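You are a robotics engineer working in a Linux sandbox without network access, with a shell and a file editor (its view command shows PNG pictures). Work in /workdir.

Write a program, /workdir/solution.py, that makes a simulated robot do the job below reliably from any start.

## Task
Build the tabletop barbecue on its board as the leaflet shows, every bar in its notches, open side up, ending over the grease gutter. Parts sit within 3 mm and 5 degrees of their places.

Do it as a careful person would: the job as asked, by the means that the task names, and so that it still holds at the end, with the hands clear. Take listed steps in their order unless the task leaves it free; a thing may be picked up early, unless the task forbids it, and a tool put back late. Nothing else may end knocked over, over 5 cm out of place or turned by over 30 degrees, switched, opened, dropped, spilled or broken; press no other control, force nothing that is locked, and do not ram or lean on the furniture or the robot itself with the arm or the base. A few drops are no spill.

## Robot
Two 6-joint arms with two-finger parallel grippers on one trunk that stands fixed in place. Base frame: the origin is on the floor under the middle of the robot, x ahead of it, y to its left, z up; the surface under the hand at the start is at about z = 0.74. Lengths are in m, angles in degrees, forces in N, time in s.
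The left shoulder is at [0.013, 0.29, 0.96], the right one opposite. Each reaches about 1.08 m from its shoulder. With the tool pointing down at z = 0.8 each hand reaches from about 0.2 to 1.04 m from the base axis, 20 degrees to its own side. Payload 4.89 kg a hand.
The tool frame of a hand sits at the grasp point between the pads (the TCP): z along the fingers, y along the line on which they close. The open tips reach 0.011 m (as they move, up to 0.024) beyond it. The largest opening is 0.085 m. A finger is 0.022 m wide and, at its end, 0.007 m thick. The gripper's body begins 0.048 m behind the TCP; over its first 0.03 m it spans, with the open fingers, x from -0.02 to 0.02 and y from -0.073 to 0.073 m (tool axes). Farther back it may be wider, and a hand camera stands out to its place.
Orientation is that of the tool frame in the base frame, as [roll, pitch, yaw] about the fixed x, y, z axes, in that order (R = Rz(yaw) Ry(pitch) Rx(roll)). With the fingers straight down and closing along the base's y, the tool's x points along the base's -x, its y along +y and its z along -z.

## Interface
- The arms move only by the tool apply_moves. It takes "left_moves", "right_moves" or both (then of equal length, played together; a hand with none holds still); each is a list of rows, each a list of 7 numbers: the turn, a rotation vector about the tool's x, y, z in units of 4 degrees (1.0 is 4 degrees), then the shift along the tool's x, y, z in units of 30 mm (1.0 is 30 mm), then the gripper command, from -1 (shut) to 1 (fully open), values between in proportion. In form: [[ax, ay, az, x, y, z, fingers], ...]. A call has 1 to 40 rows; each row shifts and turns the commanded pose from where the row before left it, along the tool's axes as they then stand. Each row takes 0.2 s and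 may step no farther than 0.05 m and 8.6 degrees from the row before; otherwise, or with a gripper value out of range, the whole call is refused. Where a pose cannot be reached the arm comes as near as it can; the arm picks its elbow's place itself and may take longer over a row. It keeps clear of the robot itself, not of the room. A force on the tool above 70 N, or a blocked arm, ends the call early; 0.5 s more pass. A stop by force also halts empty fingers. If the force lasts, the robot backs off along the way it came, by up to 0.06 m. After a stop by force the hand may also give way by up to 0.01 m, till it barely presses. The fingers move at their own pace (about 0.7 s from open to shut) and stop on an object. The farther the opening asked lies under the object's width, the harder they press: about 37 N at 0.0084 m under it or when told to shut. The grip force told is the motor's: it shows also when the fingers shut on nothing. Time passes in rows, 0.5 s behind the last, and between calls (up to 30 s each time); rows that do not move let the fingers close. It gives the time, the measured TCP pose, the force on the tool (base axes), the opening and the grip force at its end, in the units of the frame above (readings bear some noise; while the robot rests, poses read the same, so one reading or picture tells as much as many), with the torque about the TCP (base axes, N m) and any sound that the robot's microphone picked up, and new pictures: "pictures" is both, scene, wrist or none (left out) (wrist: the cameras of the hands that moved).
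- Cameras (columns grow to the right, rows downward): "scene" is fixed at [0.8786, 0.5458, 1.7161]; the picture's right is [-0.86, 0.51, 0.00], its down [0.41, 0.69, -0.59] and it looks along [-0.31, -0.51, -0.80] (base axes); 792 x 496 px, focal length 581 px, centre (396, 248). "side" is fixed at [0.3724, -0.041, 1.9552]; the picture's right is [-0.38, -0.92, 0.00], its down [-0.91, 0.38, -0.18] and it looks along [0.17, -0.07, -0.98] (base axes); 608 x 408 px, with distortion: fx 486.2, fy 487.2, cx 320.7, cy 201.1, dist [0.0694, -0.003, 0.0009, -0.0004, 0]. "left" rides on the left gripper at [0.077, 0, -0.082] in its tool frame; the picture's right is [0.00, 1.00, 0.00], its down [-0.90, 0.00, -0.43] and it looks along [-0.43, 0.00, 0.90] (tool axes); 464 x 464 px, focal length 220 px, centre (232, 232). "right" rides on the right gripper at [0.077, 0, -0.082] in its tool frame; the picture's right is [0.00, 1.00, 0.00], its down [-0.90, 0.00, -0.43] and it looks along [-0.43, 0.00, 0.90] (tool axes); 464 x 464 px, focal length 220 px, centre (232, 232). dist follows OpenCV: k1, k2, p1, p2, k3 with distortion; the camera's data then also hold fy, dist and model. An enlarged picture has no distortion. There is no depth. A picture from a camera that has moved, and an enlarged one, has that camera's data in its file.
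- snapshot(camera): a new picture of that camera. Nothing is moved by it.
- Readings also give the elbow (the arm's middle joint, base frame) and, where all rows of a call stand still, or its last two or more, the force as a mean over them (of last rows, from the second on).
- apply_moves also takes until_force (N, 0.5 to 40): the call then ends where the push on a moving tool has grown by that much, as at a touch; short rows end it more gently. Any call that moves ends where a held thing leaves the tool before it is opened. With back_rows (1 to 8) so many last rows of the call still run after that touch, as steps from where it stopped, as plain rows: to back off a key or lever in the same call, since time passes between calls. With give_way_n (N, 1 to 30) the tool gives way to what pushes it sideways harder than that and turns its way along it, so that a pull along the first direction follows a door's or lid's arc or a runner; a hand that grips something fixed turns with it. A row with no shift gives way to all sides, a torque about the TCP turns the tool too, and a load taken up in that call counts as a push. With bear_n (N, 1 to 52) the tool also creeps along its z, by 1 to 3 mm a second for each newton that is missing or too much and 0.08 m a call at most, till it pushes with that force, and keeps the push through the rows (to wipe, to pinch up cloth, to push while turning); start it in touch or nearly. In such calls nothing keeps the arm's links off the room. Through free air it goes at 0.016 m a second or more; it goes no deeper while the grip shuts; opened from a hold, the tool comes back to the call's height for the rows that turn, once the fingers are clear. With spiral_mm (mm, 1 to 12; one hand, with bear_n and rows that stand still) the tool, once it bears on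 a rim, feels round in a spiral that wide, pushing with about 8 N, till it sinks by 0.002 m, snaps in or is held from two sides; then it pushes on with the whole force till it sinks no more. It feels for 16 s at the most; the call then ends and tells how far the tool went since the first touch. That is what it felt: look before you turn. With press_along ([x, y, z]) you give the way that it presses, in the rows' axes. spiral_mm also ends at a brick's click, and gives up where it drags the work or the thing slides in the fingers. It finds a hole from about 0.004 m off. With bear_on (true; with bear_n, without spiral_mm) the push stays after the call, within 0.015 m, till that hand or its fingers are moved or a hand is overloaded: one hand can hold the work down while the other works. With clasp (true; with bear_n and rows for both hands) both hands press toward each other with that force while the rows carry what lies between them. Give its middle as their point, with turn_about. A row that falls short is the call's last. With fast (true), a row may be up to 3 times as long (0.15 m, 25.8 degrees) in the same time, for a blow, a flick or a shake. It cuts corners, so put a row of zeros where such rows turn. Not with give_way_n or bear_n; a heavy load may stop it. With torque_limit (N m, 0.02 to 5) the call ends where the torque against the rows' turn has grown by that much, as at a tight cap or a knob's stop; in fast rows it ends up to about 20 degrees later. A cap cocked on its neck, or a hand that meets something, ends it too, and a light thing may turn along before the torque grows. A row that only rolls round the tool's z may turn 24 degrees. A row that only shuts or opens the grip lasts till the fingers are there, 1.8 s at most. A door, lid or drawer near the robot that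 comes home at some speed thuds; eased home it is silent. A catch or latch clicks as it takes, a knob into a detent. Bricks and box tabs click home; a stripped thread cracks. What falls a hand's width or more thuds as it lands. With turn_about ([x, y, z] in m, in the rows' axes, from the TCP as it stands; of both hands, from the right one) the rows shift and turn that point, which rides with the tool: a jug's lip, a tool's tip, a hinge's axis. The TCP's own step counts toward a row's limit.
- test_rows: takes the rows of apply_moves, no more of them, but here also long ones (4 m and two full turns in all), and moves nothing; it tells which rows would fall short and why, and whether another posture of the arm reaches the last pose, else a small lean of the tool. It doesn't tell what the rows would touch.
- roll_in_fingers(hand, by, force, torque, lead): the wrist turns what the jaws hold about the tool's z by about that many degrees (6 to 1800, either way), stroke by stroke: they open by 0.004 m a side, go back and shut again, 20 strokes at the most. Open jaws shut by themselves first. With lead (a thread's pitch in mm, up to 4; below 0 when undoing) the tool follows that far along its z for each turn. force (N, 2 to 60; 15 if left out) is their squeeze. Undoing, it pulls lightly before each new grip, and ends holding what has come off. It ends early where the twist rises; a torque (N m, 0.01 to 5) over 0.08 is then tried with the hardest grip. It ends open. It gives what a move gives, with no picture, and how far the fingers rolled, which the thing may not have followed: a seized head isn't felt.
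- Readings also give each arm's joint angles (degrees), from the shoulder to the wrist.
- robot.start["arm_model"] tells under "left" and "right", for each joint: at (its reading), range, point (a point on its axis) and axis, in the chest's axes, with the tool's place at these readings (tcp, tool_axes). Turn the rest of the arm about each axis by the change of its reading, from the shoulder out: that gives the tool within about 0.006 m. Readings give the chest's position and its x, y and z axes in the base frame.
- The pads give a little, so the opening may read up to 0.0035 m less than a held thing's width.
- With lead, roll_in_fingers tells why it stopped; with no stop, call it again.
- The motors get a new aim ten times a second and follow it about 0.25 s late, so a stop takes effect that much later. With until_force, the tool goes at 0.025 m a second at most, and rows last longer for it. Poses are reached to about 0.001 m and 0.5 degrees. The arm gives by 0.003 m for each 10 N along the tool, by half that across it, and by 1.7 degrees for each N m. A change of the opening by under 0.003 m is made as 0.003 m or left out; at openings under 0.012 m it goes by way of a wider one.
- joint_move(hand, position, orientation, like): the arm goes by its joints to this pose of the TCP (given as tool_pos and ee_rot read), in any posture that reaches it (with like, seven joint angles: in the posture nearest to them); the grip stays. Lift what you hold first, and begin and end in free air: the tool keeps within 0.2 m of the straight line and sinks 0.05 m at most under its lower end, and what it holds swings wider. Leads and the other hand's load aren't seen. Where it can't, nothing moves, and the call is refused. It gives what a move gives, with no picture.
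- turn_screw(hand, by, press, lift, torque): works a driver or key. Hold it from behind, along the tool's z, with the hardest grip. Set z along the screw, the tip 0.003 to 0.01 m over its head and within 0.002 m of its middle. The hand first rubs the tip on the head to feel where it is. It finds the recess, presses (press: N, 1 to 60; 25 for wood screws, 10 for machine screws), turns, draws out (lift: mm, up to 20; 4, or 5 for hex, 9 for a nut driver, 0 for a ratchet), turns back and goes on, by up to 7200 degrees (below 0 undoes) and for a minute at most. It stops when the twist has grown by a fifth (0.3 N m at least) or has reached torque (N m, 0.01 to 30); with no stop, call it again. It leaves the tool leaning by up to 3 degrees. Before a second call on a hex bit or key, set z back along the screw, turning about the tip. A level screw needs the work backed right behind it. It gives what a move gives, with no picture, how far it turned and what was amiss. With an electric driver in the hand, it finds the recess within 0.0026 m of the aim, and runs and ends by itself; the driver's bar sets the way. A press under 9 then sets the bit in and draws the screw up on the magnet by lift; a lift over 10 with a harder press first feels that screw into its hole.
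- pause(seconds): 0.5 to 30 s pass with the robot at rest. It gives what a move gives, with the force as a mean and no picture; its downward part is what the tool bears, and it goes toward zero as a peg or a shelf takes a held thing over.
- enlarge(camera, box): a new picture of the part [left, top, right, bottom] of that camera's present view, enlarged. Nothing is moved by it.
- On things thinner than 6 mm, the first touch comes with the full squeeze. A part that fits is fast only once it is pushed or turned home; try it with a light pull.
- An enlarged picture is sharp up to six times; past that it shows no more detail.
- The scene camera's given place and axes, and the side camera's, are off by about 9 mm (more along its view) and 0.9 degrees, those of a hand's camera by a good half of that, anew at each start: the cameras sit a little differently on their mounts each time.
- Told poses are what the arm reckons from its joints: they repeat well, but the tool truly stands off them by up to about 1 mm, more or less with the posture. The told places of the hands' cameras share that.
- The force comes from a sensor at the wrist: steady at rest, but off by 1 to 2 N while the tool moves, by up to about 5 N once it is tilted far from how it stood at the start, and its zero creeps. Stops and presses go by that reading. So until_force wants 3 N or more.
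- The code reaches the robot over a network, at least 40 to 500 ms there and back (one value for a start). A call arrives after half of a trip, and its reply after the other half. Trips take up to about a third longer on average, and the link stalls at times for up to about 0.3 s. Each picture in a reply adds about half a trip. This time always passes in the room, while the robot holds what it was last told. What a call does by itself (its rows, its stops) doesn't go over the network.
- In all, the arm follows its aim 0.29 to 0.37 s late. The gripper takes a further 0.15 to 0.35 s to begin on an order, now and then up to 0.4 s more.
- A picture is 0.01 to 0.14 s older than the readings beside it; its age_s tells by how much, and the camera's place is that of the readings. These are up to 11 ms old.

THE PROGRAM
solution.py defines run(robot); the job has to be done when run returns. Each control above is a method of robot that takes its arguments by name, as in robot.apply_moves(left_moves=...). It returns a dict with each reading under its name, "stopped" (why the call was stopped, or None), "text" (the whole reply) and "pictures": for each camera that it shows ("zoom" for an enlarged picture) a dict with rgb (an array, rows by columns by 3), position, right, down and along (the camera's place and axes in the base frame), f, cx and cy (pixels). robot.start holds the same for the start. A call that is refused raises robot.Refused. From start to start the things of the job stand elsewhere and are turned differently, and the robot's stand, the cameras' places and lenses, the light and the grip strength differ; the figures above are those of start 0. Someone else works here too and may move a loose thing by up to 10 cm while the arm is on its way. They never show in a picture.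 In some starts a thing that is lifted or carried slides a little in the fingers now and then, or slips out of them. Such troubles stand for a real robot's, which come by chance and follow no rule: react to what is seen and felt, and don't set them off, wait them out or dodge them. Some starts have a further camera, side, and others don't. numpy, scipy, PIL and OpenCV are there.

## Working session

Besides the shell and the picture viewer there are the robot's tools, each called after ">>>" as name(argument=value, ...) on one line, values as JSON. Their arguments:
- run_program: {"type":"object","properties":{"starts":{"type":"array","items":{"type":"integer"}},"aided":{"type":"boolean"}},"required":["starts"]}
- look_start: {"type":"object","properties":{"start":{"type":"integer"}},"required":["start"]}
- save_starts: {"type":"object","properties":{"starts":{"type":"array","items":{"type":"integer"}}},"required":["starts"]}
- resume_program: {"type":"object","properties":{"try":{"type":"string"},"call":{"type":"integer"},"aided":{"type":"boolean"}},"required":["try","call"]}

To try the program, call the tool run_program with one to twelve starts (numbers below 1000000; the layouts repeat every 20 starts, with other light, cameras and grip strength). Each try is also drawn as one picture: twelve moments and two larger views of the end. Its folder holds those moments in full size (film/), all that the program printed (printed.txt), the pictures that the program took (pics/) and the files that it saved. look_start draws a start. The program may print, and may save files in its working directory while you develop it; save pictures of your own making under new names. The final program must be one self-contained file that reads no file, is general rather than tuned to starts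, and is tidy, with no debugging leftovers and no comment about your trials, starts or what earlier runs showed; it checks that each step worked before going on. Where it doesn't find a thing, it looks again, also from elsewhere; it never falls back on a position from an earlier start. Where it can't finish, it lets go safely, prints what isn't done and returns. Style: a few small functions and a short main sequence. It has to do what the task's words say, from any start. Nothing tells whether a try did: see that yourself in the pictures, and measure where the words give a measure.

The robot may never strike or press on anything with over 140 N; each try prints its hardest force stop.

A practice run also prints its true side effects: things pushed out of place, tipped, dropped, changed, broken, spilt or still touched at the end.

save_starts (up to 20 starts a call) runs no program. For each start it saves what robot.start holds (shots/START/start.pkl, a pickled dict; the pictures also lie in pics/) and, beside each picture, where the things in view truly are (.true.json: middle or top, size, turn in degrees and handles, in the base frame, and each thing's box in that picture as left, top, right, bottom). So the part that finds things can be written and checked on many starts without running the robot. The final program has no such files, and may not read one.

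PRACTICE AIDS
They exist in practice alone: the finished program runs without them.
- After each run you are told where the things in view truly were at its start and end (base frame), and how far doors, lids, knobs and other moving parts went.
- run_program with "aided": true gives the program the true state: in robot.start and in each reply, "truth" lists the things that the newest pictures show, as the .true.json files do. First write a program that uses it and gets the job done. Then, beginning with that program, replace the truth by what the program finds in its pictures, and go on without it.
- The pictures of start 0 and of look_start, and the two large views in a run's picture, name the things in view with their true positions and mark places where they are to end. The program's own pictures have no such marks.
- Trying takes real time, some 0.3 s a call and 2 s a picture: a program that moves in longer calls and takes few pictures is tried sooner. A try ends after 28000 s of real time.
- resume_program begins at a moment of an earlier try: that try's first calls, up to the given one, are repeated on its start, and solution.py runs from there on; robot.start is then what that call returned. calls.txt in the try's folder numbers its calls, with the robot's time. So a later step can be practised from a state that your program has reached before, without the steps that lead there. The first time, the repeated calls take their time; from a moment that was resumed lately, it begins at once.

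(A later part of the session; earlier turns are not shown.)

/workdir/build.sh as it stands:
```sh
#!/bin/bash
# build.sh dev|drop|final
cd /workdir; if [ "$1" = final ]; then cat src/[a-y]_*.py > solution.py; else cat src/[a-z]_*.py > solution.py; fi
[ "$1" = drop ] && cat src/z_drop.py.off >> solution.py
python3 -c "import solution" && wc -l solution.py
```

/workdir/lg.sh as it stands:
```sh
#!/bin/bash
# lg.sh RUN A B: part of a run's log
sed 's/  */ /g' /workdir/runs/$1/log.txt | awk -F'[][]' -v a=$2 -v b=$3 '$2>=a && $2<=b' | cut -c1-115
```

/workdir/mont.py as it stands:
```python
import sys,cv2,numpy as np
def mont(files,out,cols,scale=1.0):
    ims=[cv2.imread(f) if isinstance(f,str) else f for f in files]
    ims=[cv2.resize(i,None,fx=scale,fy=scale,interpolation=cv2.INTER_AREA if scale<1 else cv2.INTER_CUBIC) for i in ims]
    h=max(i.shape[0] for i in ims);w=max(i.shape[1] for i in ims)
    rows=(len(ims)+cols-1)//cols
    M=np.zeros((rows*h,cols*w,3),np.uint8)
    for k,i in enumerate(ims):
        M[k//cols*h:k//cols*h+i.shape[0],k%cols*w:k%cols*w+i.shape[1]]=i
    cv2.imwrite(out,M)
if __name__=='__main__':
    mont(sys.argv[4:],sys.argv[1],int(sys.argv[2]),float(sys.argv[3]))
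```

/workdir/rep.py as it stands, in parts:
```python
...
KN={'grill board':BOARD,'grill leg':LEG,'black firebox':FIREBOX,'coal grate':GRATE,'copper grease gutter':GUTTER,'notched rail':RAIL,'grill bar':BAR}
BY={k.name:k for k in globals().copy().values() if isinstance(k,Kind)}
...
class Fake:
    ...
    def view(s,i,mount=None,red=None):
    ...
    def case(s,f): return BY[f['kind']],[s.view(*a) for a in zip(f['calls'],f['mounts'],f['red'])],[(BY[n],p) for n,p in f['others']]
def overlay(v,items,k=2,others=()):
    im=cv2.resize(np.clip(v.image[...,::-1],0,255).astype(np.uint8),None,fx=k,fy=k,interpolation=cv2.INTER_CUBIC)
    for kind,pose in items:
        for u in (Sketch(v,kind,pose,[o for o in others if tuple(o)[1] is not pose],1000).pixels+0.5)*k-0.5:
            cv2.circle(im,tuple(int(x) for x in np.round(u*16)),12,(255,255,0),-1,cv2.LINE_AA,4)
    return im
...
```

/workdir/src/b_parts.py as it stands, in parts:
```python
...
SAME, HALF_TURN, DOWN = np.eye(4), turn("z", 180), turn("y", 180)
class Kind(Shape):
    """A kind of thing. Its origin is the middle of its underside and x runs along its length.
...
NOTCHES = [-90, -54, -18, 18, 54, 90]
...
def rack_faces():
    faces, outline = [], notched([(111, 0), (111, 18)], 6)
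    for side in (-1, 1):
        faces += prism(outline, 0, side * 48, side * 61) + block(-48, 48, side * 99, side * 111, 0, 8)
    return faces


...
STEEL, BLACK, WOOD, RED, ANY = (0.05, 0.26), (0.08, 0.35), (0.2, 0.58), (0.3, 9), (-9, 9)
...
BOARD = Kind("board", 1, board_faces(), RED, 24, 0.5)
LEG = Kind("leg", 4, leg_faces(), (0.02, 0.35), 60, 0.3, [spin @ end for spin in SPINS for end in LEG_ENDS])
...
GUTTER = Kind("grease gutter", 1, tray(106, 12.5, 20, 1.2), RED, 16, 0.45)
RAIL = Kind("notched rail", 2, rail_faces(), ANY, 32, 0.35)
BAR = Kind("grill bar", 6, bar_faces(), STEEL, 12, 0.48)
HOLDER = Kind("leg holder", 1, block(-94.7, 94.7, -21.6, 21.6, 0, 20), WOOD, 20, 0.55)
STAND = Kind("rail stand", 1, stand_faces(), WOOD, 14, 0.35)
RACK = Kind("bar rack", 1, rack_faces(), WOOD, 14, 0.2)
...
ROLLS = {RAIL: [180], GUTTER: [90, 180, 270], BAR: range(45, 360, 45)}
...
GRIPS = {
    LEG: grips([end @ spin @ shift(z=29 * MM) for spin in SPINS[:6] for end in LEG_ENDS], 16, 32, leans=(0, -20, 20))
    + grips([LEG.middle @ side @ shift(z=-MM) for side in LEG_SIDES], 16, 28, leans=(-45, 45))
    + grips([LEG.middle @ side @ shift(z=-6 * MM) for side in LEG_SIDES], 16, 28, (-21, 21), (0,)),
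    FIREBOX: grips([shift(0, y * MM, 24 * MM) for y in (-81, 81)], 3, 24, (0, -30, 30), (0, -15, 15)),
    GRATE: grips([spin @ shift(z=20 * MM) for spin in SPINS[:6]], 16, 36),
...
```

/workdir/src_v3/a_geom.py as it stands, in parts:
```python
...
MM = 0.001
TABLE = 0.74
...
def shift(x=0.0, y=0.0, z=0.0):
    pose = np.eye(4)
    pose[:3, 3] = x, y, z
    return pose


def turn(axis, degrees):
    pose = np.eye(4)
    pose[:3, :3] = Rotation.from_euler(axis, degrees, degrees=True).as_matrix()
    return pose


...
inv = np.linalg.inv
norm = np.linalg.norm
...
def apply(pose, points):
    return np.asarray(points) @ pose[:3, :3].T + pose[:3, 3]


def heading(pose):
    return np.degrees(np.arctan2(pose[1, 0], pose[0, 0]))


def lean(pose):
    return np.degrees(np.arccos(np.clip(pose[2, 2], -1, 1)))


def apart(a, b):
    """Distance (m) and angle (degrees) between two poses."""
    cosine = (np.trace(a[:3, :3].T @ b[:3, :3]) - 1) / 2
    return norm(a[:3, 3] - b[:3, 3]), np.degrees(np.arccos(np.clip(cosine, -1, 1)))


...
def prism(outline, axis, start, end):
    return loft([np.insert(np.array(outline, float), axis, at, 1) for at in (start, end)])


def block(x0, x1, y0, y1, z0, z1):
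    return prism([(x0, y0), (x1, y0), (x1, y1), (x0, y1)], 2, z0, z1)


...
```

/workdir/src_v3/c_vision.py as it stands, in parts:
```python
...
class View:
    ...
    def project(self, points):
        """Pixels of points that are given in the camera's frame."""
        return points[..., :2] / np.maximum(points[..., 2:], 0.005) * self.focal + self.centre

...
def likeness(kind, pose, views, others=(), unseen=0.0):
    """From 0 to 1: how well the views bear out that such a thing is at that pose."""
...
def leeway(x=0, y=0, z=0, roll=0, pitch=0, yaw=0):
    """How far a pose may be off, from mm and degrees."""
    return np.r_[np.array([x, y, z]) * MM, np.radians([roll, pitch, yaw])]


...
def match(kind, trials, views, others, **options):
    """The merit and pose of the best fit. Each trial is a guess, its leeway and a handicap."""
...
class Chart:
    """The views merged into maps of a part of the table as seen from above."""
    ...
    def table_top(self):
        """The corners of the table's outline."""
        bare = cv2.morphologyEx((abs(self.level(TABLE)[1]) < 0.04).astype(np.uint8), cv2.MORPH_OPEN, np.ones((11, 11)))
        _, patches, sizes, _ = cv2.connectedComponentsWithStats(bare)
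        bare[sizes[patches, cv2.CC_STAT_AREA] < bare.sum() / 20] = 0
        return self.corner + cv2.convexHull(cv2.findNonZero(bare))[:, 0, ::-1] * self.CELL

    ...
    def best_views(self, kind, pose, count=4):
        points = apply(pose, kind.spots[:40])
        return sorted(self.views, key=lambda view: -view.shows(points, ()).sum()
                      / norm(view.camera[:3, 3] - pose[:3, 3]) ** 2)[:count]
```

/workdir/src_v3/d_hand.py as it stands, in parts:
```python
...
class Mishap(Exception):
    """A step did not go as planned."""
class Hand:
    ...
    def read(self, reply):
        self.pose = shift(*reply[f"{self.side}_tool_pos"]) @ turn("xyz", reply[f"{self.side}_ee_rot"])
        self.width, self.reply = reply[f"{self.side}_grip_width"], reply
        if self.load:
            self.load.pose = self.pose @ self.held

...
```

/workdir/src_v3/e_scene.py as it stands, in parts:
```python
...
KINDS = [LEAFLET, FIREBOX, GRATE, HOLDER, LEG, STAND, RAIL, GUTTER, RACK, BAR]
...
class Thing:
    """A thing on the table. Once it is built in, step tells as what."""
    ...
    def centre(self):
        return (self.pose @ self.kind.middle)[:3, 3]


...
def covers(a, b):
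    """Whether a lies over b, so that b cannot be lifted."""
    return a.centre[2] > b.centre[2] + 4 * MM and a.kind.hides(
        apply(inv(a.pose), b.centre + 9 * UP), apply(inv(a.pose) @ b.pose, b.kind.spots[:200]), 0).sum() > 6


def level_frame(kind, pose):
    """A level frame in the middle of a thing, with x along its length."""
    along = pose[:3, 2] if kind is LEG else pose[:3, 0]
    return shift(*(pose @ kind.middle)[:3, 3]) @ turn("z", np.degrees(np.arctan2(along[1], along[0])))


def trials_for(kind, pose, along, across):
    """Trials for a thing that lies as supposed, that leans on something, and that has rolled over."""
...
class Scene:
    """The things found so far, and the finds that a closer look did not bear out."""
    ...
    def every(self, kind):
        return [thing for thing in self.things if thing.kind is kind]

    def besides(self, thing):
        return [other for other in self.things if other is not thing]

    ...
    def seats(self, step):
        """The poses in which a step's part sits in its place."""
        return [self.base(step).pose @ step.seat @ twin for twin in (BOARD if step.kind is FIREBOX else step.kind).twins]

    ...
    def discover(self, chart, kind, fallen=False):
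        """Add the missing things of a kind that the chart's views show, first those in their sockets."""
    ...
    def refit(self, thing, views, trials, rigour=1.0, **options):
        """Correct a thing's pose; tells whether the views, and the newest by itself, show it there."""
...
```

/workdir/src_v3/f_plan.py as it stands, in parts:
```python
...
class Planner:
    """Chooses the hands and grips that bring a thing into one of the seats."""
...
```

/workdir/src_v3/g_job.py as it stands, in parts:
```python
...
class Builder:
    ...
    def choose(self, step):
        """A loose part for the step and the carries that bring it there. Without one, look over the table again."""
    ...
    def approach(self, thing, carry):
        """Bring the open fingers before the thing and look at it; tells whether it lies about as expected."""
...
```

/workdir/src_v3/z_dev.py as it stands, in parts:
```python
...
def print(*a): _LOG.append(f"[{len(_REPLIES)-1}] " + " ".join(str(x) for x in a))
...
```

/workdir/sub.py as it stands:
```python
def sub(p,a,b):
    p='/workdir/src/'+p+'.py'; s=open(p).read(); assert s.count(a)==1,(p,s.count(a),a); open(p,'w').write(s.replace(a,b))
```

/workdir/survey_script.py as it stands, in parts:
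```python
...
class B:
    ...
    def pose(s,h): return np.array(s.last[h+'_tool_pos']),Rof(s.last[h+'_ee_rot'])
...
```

View /workdir/v/a.png

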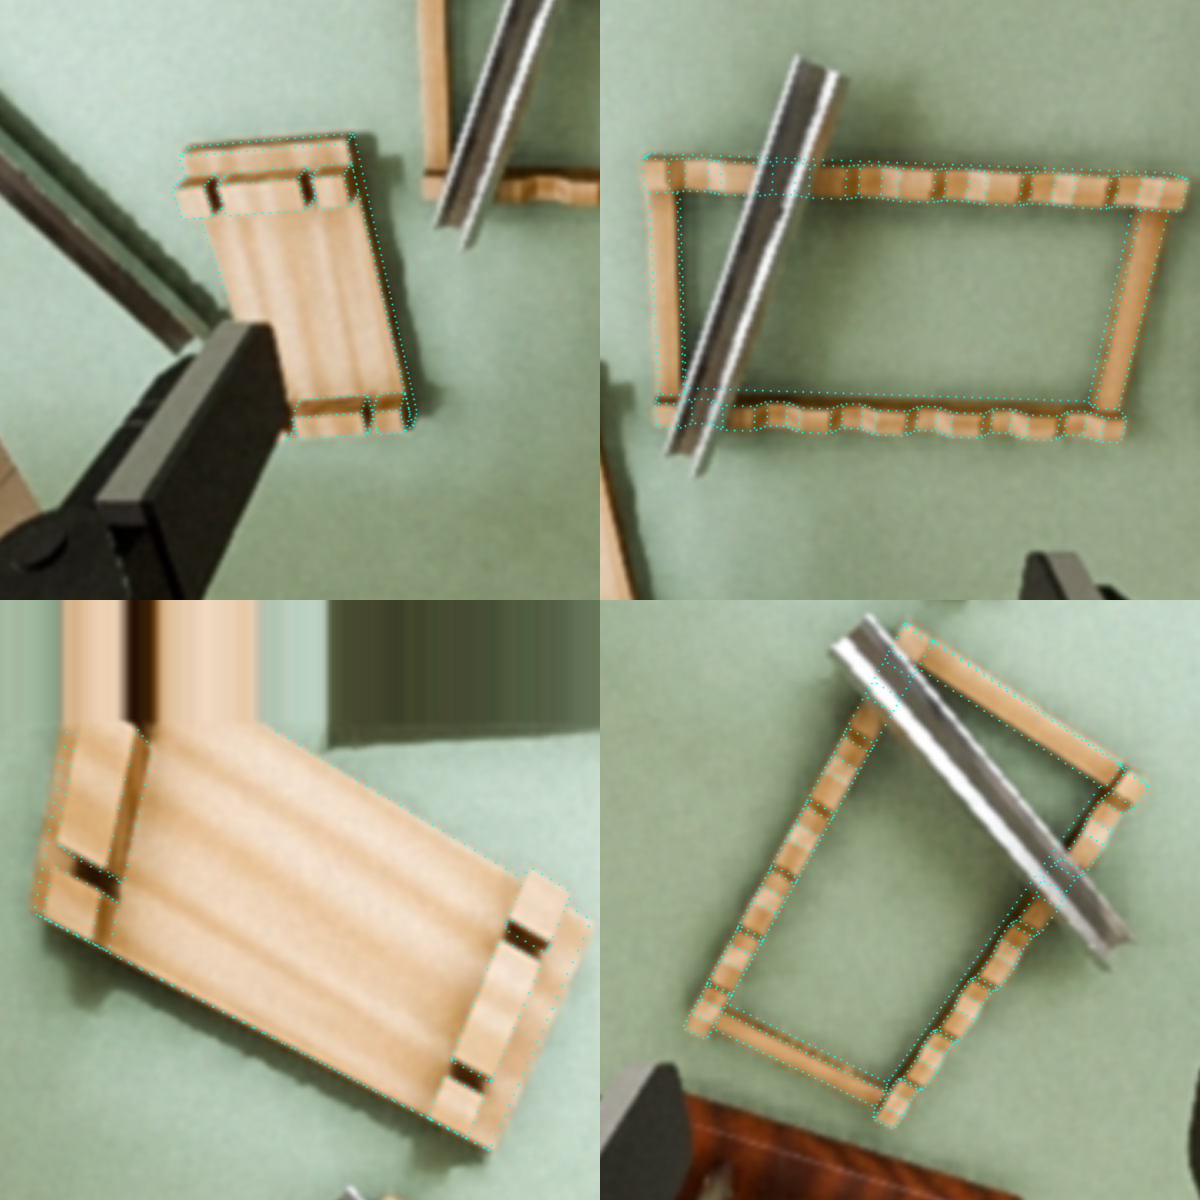

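```bash
cd /workdir && python3 - <<'EOF'
from sub import sub
sub('b_parts','''ROLLS = {RAIL: [180], GUTTER: [90, 180, 270], BAR: range(45, 360, 45)}''','''ROLLS = {RAIL: [90, 180, 270], GUTTER: [90, 180, 270], BAR: range(30, 360, 30)}''')
sub('b_parts','''    BAR: (RACK, [shift(0, y * MM, 12 * MM) for y in NOTCHES]),
''','''    BAR: (RACK, [shift(0, y * MM, 12 * MM) for y in NOTCHES]),
    RACK: (BAR, [shift(0, y * MM, -12 * MM) for y in (-90, -54, 54, 90)]),
''')
sub('b_parts','''rack_faces(), WOOD, 14, 0.2)''','''rack_faces(), WOOD, 14, 0.33)''')
sub('e_scene','''GUTTER, RACK, BAR]''','''GUTTER, RACK, BAR, RACK, BAR]''')
sub('e_scene','''    roll = {LEG: 0, BAR: 0, RAIL: 45, GUTTER: 30}.get(kind, 15)
    return [(pose, leeway(along, across, yaw=4), 0),
            (pose, leeway(along + 8, across + 4, 14, roll, 30 if kind is LEG else 12, 6), 0.07),
            *((pose @ kind.middle @ turn("x", angle) @ inv(kind.middle), leeway(along, across, 5, 0, 1, 4), 0.04)
              for angle in ROLLS.get(kind, ()))]
''','''    roll = {LEG: 0, RAIL: 45, GUTTER: 30}.get(kind, 15)
    rolled = [pose @ kind.middle @ turn("x", angle) @ inv(kind.middle) for angle in ROLLS.get(kind, ())]
    return [(pose, leeway(along, across, yaw=4), 0),
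            (pose, leeway(along + 8, across + 4, 14, roll, 30 if kind is LEG else 12, 6), 0.07),
            *((guess, leeway(along + 2, across + 2, 14, roll, 4, 4), 0.07) for guess in rolled)]
''')
sub('e_scene','''        """The parts of a kind that are not built in; those that lie free and near the place come first."""
        return sorted((thing for thing in self.every(kind) if not thing.step),
                      key=lambda thing: (any(covers(other, thing) for other in self.things), norm(thing.centre - place)))
''','''        """The parts of a kind that are not built in, the best to take for the place first."""
        def rank(thing):
            covered = any(covers(other, thing) for other in self.things)
            in_the_way = covers(thing, self.every(BOARD)[0])
            return covered, not in_the_way, abs(thing.pose[2, 2]) < 0.95, norm(thing.centre - place)

        return sorted((thing for thing in self.every(kind) if not thing.step), key=rank)

    def doubted(self, pose):
        """How often something has gone wrong at a pose of a thing or of a gripper."""
        return sum(np.less(apart(pose, doubt), (0.012, 20)).all() for doubt in self.doubts)
''')
sub('e_scene','''merit * 0.85 ** sum(np.less(apart(pose, doubt), (0.012, 20)).all() for doubt in self.doubts), Thing''','''merit * 0.85 ** self.doubted(pose), Thing''')
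sub('e_scene','''    """The things found so far, and the finds that a closer look did not bear out."""''','''    """The things found so far, and the finds and grips that did not prove good."""''')
sub('f_plan','''        return 1.5 * max(0.0, 1 - space / (4 * MM)) if min(space, between) > -2.5 * MM else np.inf
''','''        if min(space, between) < -2.5 * MM:
            return np.inf
        return 1.5 * max(0.0, 1 - space / (4 * MM)) + 3 * self.scene.doubted(pose @ grip.pose)
''')
sub('g_job','''        if abs(hand.width - grip.width) > 2 * MM:
            self.scene.doubts.append(thing.pose)
''','''        if abs(hand.width - grip.width) > 2 * MM:
            self.scene.doubts += [thing.pose] if hand.width < MM else [tool, tool @ HALF_TURN]
''')
sub('g_job','''                stays = scene.refit(thing, views, trials_for(*thing, 6, 6)[:1])
''','''                stays = scene.refit(thing, views, trials_for(*thing, 6, 6)[:1], 1 if thing.kind in GRIPS else 0.8)
''')
sub('g_job','''            plan = Planner(self.scene, self.hands, thing, self.scene.seats(step)).plan()
            if not plan or not self.approach(thing, plan[0]):
                raise Mishap(f"it is not clear how the {thing.kind.name} lies")
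''','''            thing, plan = self.choose(step)
            self.unsure = [thing]
            if not self.approach(thing, plan[0]):
                raise Mishap(f"it is not clear how the {thing.kind.name} lies")
''')
sub('g_job','''        thing, plan = self.choose(step)
        self.unsure = [thing]
        if not self.approach(thing, plan[0]):
            thing, plan = self.choose(step)
            self.unsure = [thing]
            if not self.approach(thing, plan[0]):
                raise Mishap(f"it is not clear how the {thing.kind.name} lies")
''','''        for _ in range(3):
            thing, plan = self.choose(step)
            self.unsure = [thing]
            if self.approach(thing, plan[0]):
                break
        else:
            raise Mishap(f"it is not clear how the {thing.kind.name} lies")
''')
EOF
cat > t13.py <<'EOF'
# survey detection on recorded runs: python3 t13.py 'RUNGLOB'
from rep import *
from builtins import print
for d in sorted(sum((glob.glob('runs/'+g) for g in sys.argv[1:]),[])):
    F=Fake(d[5:]); C=[i for i,r in enumerate(F.R) if r['pictures'] and i][:16]; V=[F.view(c) for c in C]; t0=time.time()
    T=list({tuple(t['centre']):t for c in [0]+C for t in F.R[c].get('truth') or []}.values()); b=[t for t in T if t['name']=='grill board'][0]
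    sc=Scene(); sc.things=[Thing(BOARD,shift(*b['centre'][:2],TABLE)@turn('z',b['yaw']))]; ch=Chart(V); sc.table=ch.table_top()
    for k in KINDS: sc.discover(ch,k)
    bad=[t['name'] for t in T if t['name'] in KN and min([norm(x.centre-t['centre']) for x in sc.every(KN[t['name']])]+[9])>(0.02 if 'fire' in t['name'] else 0.006)]
    L=lambda t:round(100*likeness(*t,ch.best_views(*t),sc.besides(t)))
    print(d[5:],'BAD' if bad else '',bad,{k.name[-4:]:[L(t) for t in sc.every(k)] for k in (HOLDER,STAND,RACK)},'bars',min(map(L,sc.every(BAR))),'lean',[round(lean(t.pose)) for t in sc.things if lean(t.pose)>.5],round(time.time()-t0),flush=True)
EOF
(python3 t13.py '011_*' '010_*' > /tmp/a.txt 2>&1 &) ; python3 t13.py '013_*' '009_start[89]' '009_start1[67]' '012_*' > /tmp/b.txt 2>&1; sleep 30; cat /tmp/a.txt /tmp/b.txt
```

```text
010_start10  [] {'lder': [70], 'tand': [61], 'rack': [56]} bars 65 lean [] 23
010_start4  [] {'lder': [69], 'tand': [62], 'rack': [54]} bars 67 lean [] 24
011_start1  [] {'lder': [74], 'tand': [55], 'rack': [63]} bars 62 lean [8] 27
011_start11  [] {'lder': [74], 'tand': [60], 'rack': [52]} bars 69 lean [] 23
011_start12  [] {'lder': [78], 'tand': [62], 'rack': [54]} bars 64 lean [] 22
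011_start13  [] {'lder': [76], 'tand': [59], 'rack': [55]} bars 62 lean [] 23
011_start14  [] {'lder': [75], 'tand': [60], 'rack': [55]} bars 67 lean [] 22
011_start15  [] {'lder': [72], 'tand': [56], 'rack': [55]} bars 63 lean [] 23
011_start18  [] {'lder': [75], 'tand': [62], 'rack': [46]} bars 61 lean [] 30
011_start19  [] {'lder': [72], 'tand': [56], 'rack': [47]} bars 61 lean [] 19
011_start6  [] {'lder': [74], 'tand': [59], 'rack': [52]} bars 64 lean [] 27
011_start7  [] {'lder': [82], 'tand': [56], 'rack': [54]} bars 60 lean [] 20
011_start9  [] {'lder': [86], 'tand': [62], 'rack': [59]} bars 63 lean [] 20
009_start16  [] {'lder': [78], 'tand': [61], 'rack': [42]} bars 59 lean [] 20
009_start17  [] {'lder': [71], 'tand': [57], 'rack': [58]} bars 58 lean [] 28
009_start8  [] {'lder': [73], 'tand': [64], 'rack': [55]} bars 67 lean [] 25
009_start9  [] {'lder': [86], 'tand': [63], 'rack': [59]} bars 64 lean [] 24
012_start0  [] {'lder': [81], 'tand': [54], 'rack': [40]} bars 57 lean [] 18
012_start2  [] {'lder': [79], 'tand': [64], 'rack': [57]} bars 61 lean [] 22
012_start3  [] {'lder': [72], 'tand': [65], 'rack': [58]} bars 69 lean [] 32
012_start5  [] {'lder': [73], 'tand': [66], 'rack': [58]} bars 67 lean [] 16
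013_start0 BAD ['grill bar'] {'lder': [81], 'tand': [57], 'rack': [38]} bars 49 lean [] 31
013_start2  [] {'lder': [78], 'tand': [65], 'rack': [56]} bars 62 lean [] 19
013_start3  [] {'lder': [72], 'tand': [64], 'rack': [58]} bars 69 lean [] 27
013_start5  [] {'lder': [73], 'tand': [66], 'rack': [55]} bars 67 lean [] 27
```

```bash
cd /workdir && cat > t14.py <<'EOF'
exec(open('t13.py').read())
for t in sc.things:
    if t.kind in (RACK,BAR): print(t.kind.name,t.centre.round(3),round(heading(t.pose),1),L(t))
r=sc.every(RACK)[0]; ims=[]
for v in ch.best_views(*r)[:2]:
    im=overlay(v,[tuple(t) for t in sc.things if t.kind in (RACK,)],4,sc.things); u=v.project(apply(inv(v.camera)@r.pose,RACK.corners)).mean(0)*4
    ims.append(cv2.resize(cv2.getRectSubPix(im,(800,800),tuple(map(float,u))),(600,600),interpolation=cv2.INTER_AREA))
mont(ims,'v/a.png',2)
EOF
python3 t14.py 013_start0
```

```text
013_start0 BAD ['grill bar'] {'lder': [81], 'tand': [57], 'rack': [38]} bars 49 lean [] 27
grill bar [ 0.626 -0.272  0.76 ] -1.1 64
grill bar [ 0.623 -0.377  0.76 ] -1.4 59
grill bar [ 0.625 -0.305  0.76 ] -1.3 61
grill bar [ 0.621 -0.449  0.76 ] 178.4 61
grill bar [ 0.624 -0.341  0.76 ] -1.4 59
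grill bar [ 0.63  -0.277  0.748] -1.3 49
bar rack [ 0.622 -0.361  0.749] 178.4 38
```

```bash
cd /workdir && python3 - <<'EOF'
from sub import sub
sub('e_scene','''GUTTER, RACK, BAR, RACK, BAR]''','''GUTTER, RACK, BAR]''')
sub('g_job','''        chart = Chart(chart.views)
        self.scene.table = chart.table_top()
        for kind in KINDS:
            self.scene.discover(chart, kind)
''','''        self.scene.take_stock(Chart(chart.views))
''')
sub('e_scene','''    def refit(self, thing,''','''    def take_stock(self, chart):
        """Find all that is on the table. The bars hide their rack, so they are sought again once it is known."""
        self.table = chart.table_top()
        for kind in [*KINDS, RACK]:
            self.discover(chart, kind)
        self.things = [thing for thing in self.things if thing.kind is not BAR]
        self.discover(chart, BAR)

    def refit(self, thing,''')
EOF
sed -i 's/    for k in KINDS: sc.discover(ch,k)/    sc.take_stock(ch)/' t13.py
cat > t15.py <<'EOF'
# re-run recorded (not held) refits of long parts with the present trials; report disagreement with truth
from rep import *
from builtins import print
for d in sorted(sum((glob.glob('runs/'+g) for g in sys.argv[1:]),[])):
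    F=Fake(d[5:]); M=collections.defaultdict(list); t0=time.time()
    for f in F.F:
        k=BY[f['kind']]
        if k not in ROLLS or f['o']: continue
        c=max(f['calls']); g=f['guess']; T=[t for t in F.R[c].get('truth') or [] if KN.get(t['name']) is k and norm(t['centre']-(g@k.middle)[:3,3])<0.015]
        if not T: continue
        k,V,O=F.case(f); R=[match(k,[tr],V,O,pivot=level_frame(k,g)) for tr in trials_for(k,g,6,5)]
        good=np.array([abs(lean(p)-T[0]['tilt'])<12 and norm((p@k.middle)[:3,3]-T[0]['centre'])<0.004 for m,p in R]); m=np.array([m for m,p in R])
        M[k.name[-4:],len(V),T[0]['tilt']>20].append((round(100*(m[good].max(initial=0)-m[~good].max(initial=0))),c))
    print(d[5:],{k:sorted(m)[:2] for k,m in M.items()},round(time.time()-t0),flush=True)
EOF
(python3 t15.py 011_start18 013_start0 011_start7 > /tmp/a.txt 2>&1 &) ; python3 t13.py 013_start0; python3 t15.py 013_start2 013_start3 013_start5; sleep 20; cat /tmp/a.txt
```

```text
013_start0  [] {'lder': [81], 'tand': [57], 'rack': [42]} bars 58 lean [] 31
013_start2 {('tter', 2, False): [(26, 194), (28, 180)], ('rail', 2, False): [(14, 229), (16, 243)], (' bar', 3, False): [(11, 307), (15, 226)], (' bar', 2, False): [(16, 246), (18, 294)], (' bar', 2, True): [(13, 343), (15, 354)]} 25
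013_start3 {('tter', 2, False): [(20, 152), (31, 138)], ('rail', 2, False): [(5, 171), (16, 203)], ('rail', 3, False): [(12, 168)], (' bar', 3, False): [(9, 249), (10, 200)], (' bar', 2, False): [(16, 234), (17, 314)]} 59
013_start5 {('tter', 2, False): [(27, 195), (28, 209)], ('rail', 2, False): [(6, 304), (17, 242)], ('rail', 3, False): [(16, 225)], (' bar', 3, False): [(8, 258), (9, 225)], ('tter', 4, False): [(15, 276)], (' bar', 4, False): [(10, 275), (10, 428)], ('rail', 4, False): [(22, 277)], ('rail', 2, True): [(40, 280)], (' bar', 2, False): [(11, 345), (14, 359)]} 84
011_start18 {('tter', 2, False): [(24, 136)], ('rail', 2, False): [(18, 153), (21, 169)], (' bar', 2, False): [(0, 234), (15, 283)], (' bar', 2, True): [(4, 323), (9, 251)], (' bar', 4, True): [(23, 546)]} 23
011_start7 {('tter', 2, False): [(24, 135)], ('rail', 2, False): [(14, 173), (16, 157)], (' bar', 2, False): [(9, 206), (13, 270)]} 9
013_start0 {('tter', 2, False): [(-2, 144), (13, 161)], (' bar', 3, False): [(-13, 158), (4, 199)], ('rail', 2, False): [(9, 214), (17, 185)], ('rail', 3, False): [(2, 235), (4, 211)], ('rail', 2, True): [(16, 202), (51, 238)]} 22
```

```bash
cd /workdir && ./lg.sh 013_start0 141 162 | grep gutter; cat > t16.py <<'EOF'
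from rep import *
from builtins import print
F=Fake(sys.argv[1])
for f in F.F:
    c=max(f['calls'])
    if c!=int(sys.argv[2]) or f['o']: continue
    k,V,O=F.case(f); g=f['guess']; T=[t for t in F.R[c].get('truth') or [] if KN.get(t['name']) is k and norm(t['centre']-(g@k.middle)[:3,3])<0.015]
    R=[match(k,[tr],V,O,pivot=level_frame(k,g)) for tr in trials_for(k,g,6,6)]
    print(k.name,T[0]['tilt'],[(round(100*m),round(lean(p)),*(((p@k.middle)[:3,3]-T[0]['centre'])*1000).round().astype(int).tolist()) for m,p in R])
    mont([cv2.resize(overlay(v,[(k,R[0][1])],2),(640,640),interpolation=cv2.INTER_AREA) for v in V[:2]],'v/a.png',2)
EOF
python3 t16.py 013_start0 144
```

```text
[141] found grease gutter [ 0.815 -0.484 0.75 ] 125 0 0.75
[144] fit grease gutter True [0.72, 0.78] [ 0.2 -0.1 0. ] [0. 0. 0.5]
[149] NOTE DROP grease gutter [ 0.536 -0.206 0.915]
[158] found grease gutter [ 0.546 -0.217 0.75 ] 11 0 0.78
[161] fit grease gutter True [0.86, 0.87] [-1.3 -0.4 0. ] [0. 0. 0.1]
grease gutter 0 [(34, 0, 1, 1, 0), (32, 2, 1, 1, 0), (28, 89, 1, -1, -1), (21, 174, 2, 1, -2), (22, 98, 2, 0, -1)]
```

View /workdir/v/a.png

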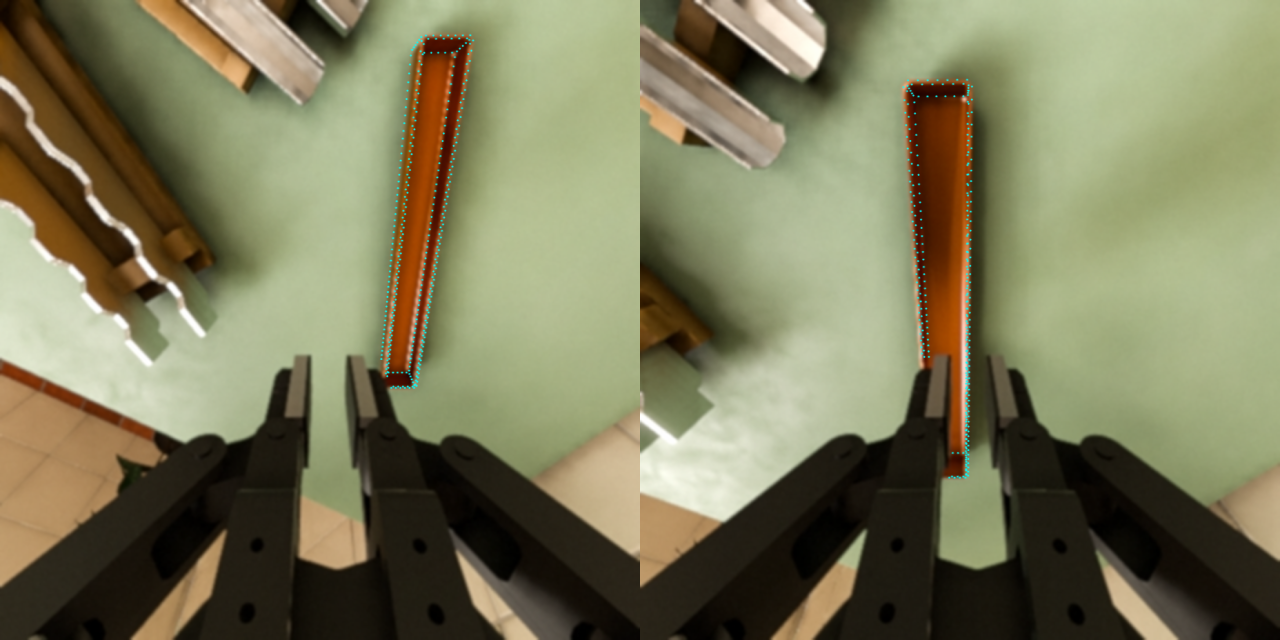

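```bash
cd /workdir && cat > t17.py <<'EOF'
from rep import *
from builtins import print
C=[]
for r in ('013_start0','013_start2','013_start3','013_start5','011_start7','011_start14'):
    F=Fake(r); C+=[(F.case(f),f['pose']) for f in F.F if f['kind']==GUTTER.name and not f['o'] and f['ok']]
def chan(w,h,c,l):
    half=[(w-c,0),(w,c),(w,h),(w-1.2,h),(w-1.2,c+.5),(w-c-.5,1.2)]
    return prism(half+[(-y,z) for y,z in half[::-1]],0,-l,l)
for c in (0,2,3,4,5,6):
    K=GUTTER if c==0 else Kind('g',1,chan(12.5,20,c,104.8)+block(104.8,106,-12.5,12.5,0,20)+block(-106,-104.8,-12.5,12.5,0,20),RED,16,.45)
    ROLLS[K]=[]; m=[match(K,[(p,leeway(2,2,yaw=1),0)],V,O,crowd=0) for (k,V,O),p in C]
    print(c,np.mean([x[0] for x in m]).round(3),[round(100*x[0]) for x in m],np.mean([likeness(K,x[1],c_[0][1],c_[0][2]) for x,c_ in zip(m,C)]).round(3))
EOF
python3 t17.py
```

```text
0 0.42 [34, 36, 36, 46, 43, 52, 41, 45, 44, 47, 39, 45, 32, 48] 0.797
2 0.451 [40, 44, 43, 53, 47, 45, 42, 50, 47, 50, 43, 47, 30, 52] 0.774
3 0.471 [51, 48, 49, 48, 47, 46, 41, 51, 48, 49, 44, 52, 34, 51] 0.739
4 0.439 [49, 43, 44, 43, 42, 42, 40, 51, 45, 53, 43, 42, 31, 48] 0.728
5 0.38 [39, 34, 38, 40, 37, 37, 28, 42, 38, 47, 41, 36, 36, 40] 0.688
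6 0.367 [34, 38, 34, 37, 34, 37, 30, 41, 35, 45, 42, 37, 27, 42] 0.667
```

```bash
cd /workdir && ./build.sh drop && timeout 500 python3 dry.py 21 27 2>&1 | tail -4 | cut -c1-200
```

```text
1473 solution.py
  File "/workdir/dry.py", line 20, in __init__
    s.start=pickle.load(open(f'shots/{st}/start.pkl','rb')); s.r=dict(s.start); s.rows=0
                        ~~~~^^^^^^^^^^^^^^^^^^^^^^^^^^^^^^
FileNotFoundError: [Errno 2] No such file or directory: 'shots/21/start.pkl'
```

```bash
cd /workdir && timeout 500 python3 dry.py 1 7 2>&1 | tail -4 | cut -c1-200
```

```text
1 l0 l0 l0 l0 l0 l0 r0 r0 r0 r1 r0 r0 r0 r0 r0 2183 [0.28 0.17] 10
7 l0 l0 l0 l0 l0 l0 r0 r0 r0 r0 r0 r0 r0 r0 r0 2200 [0.27 0.18] 11
```

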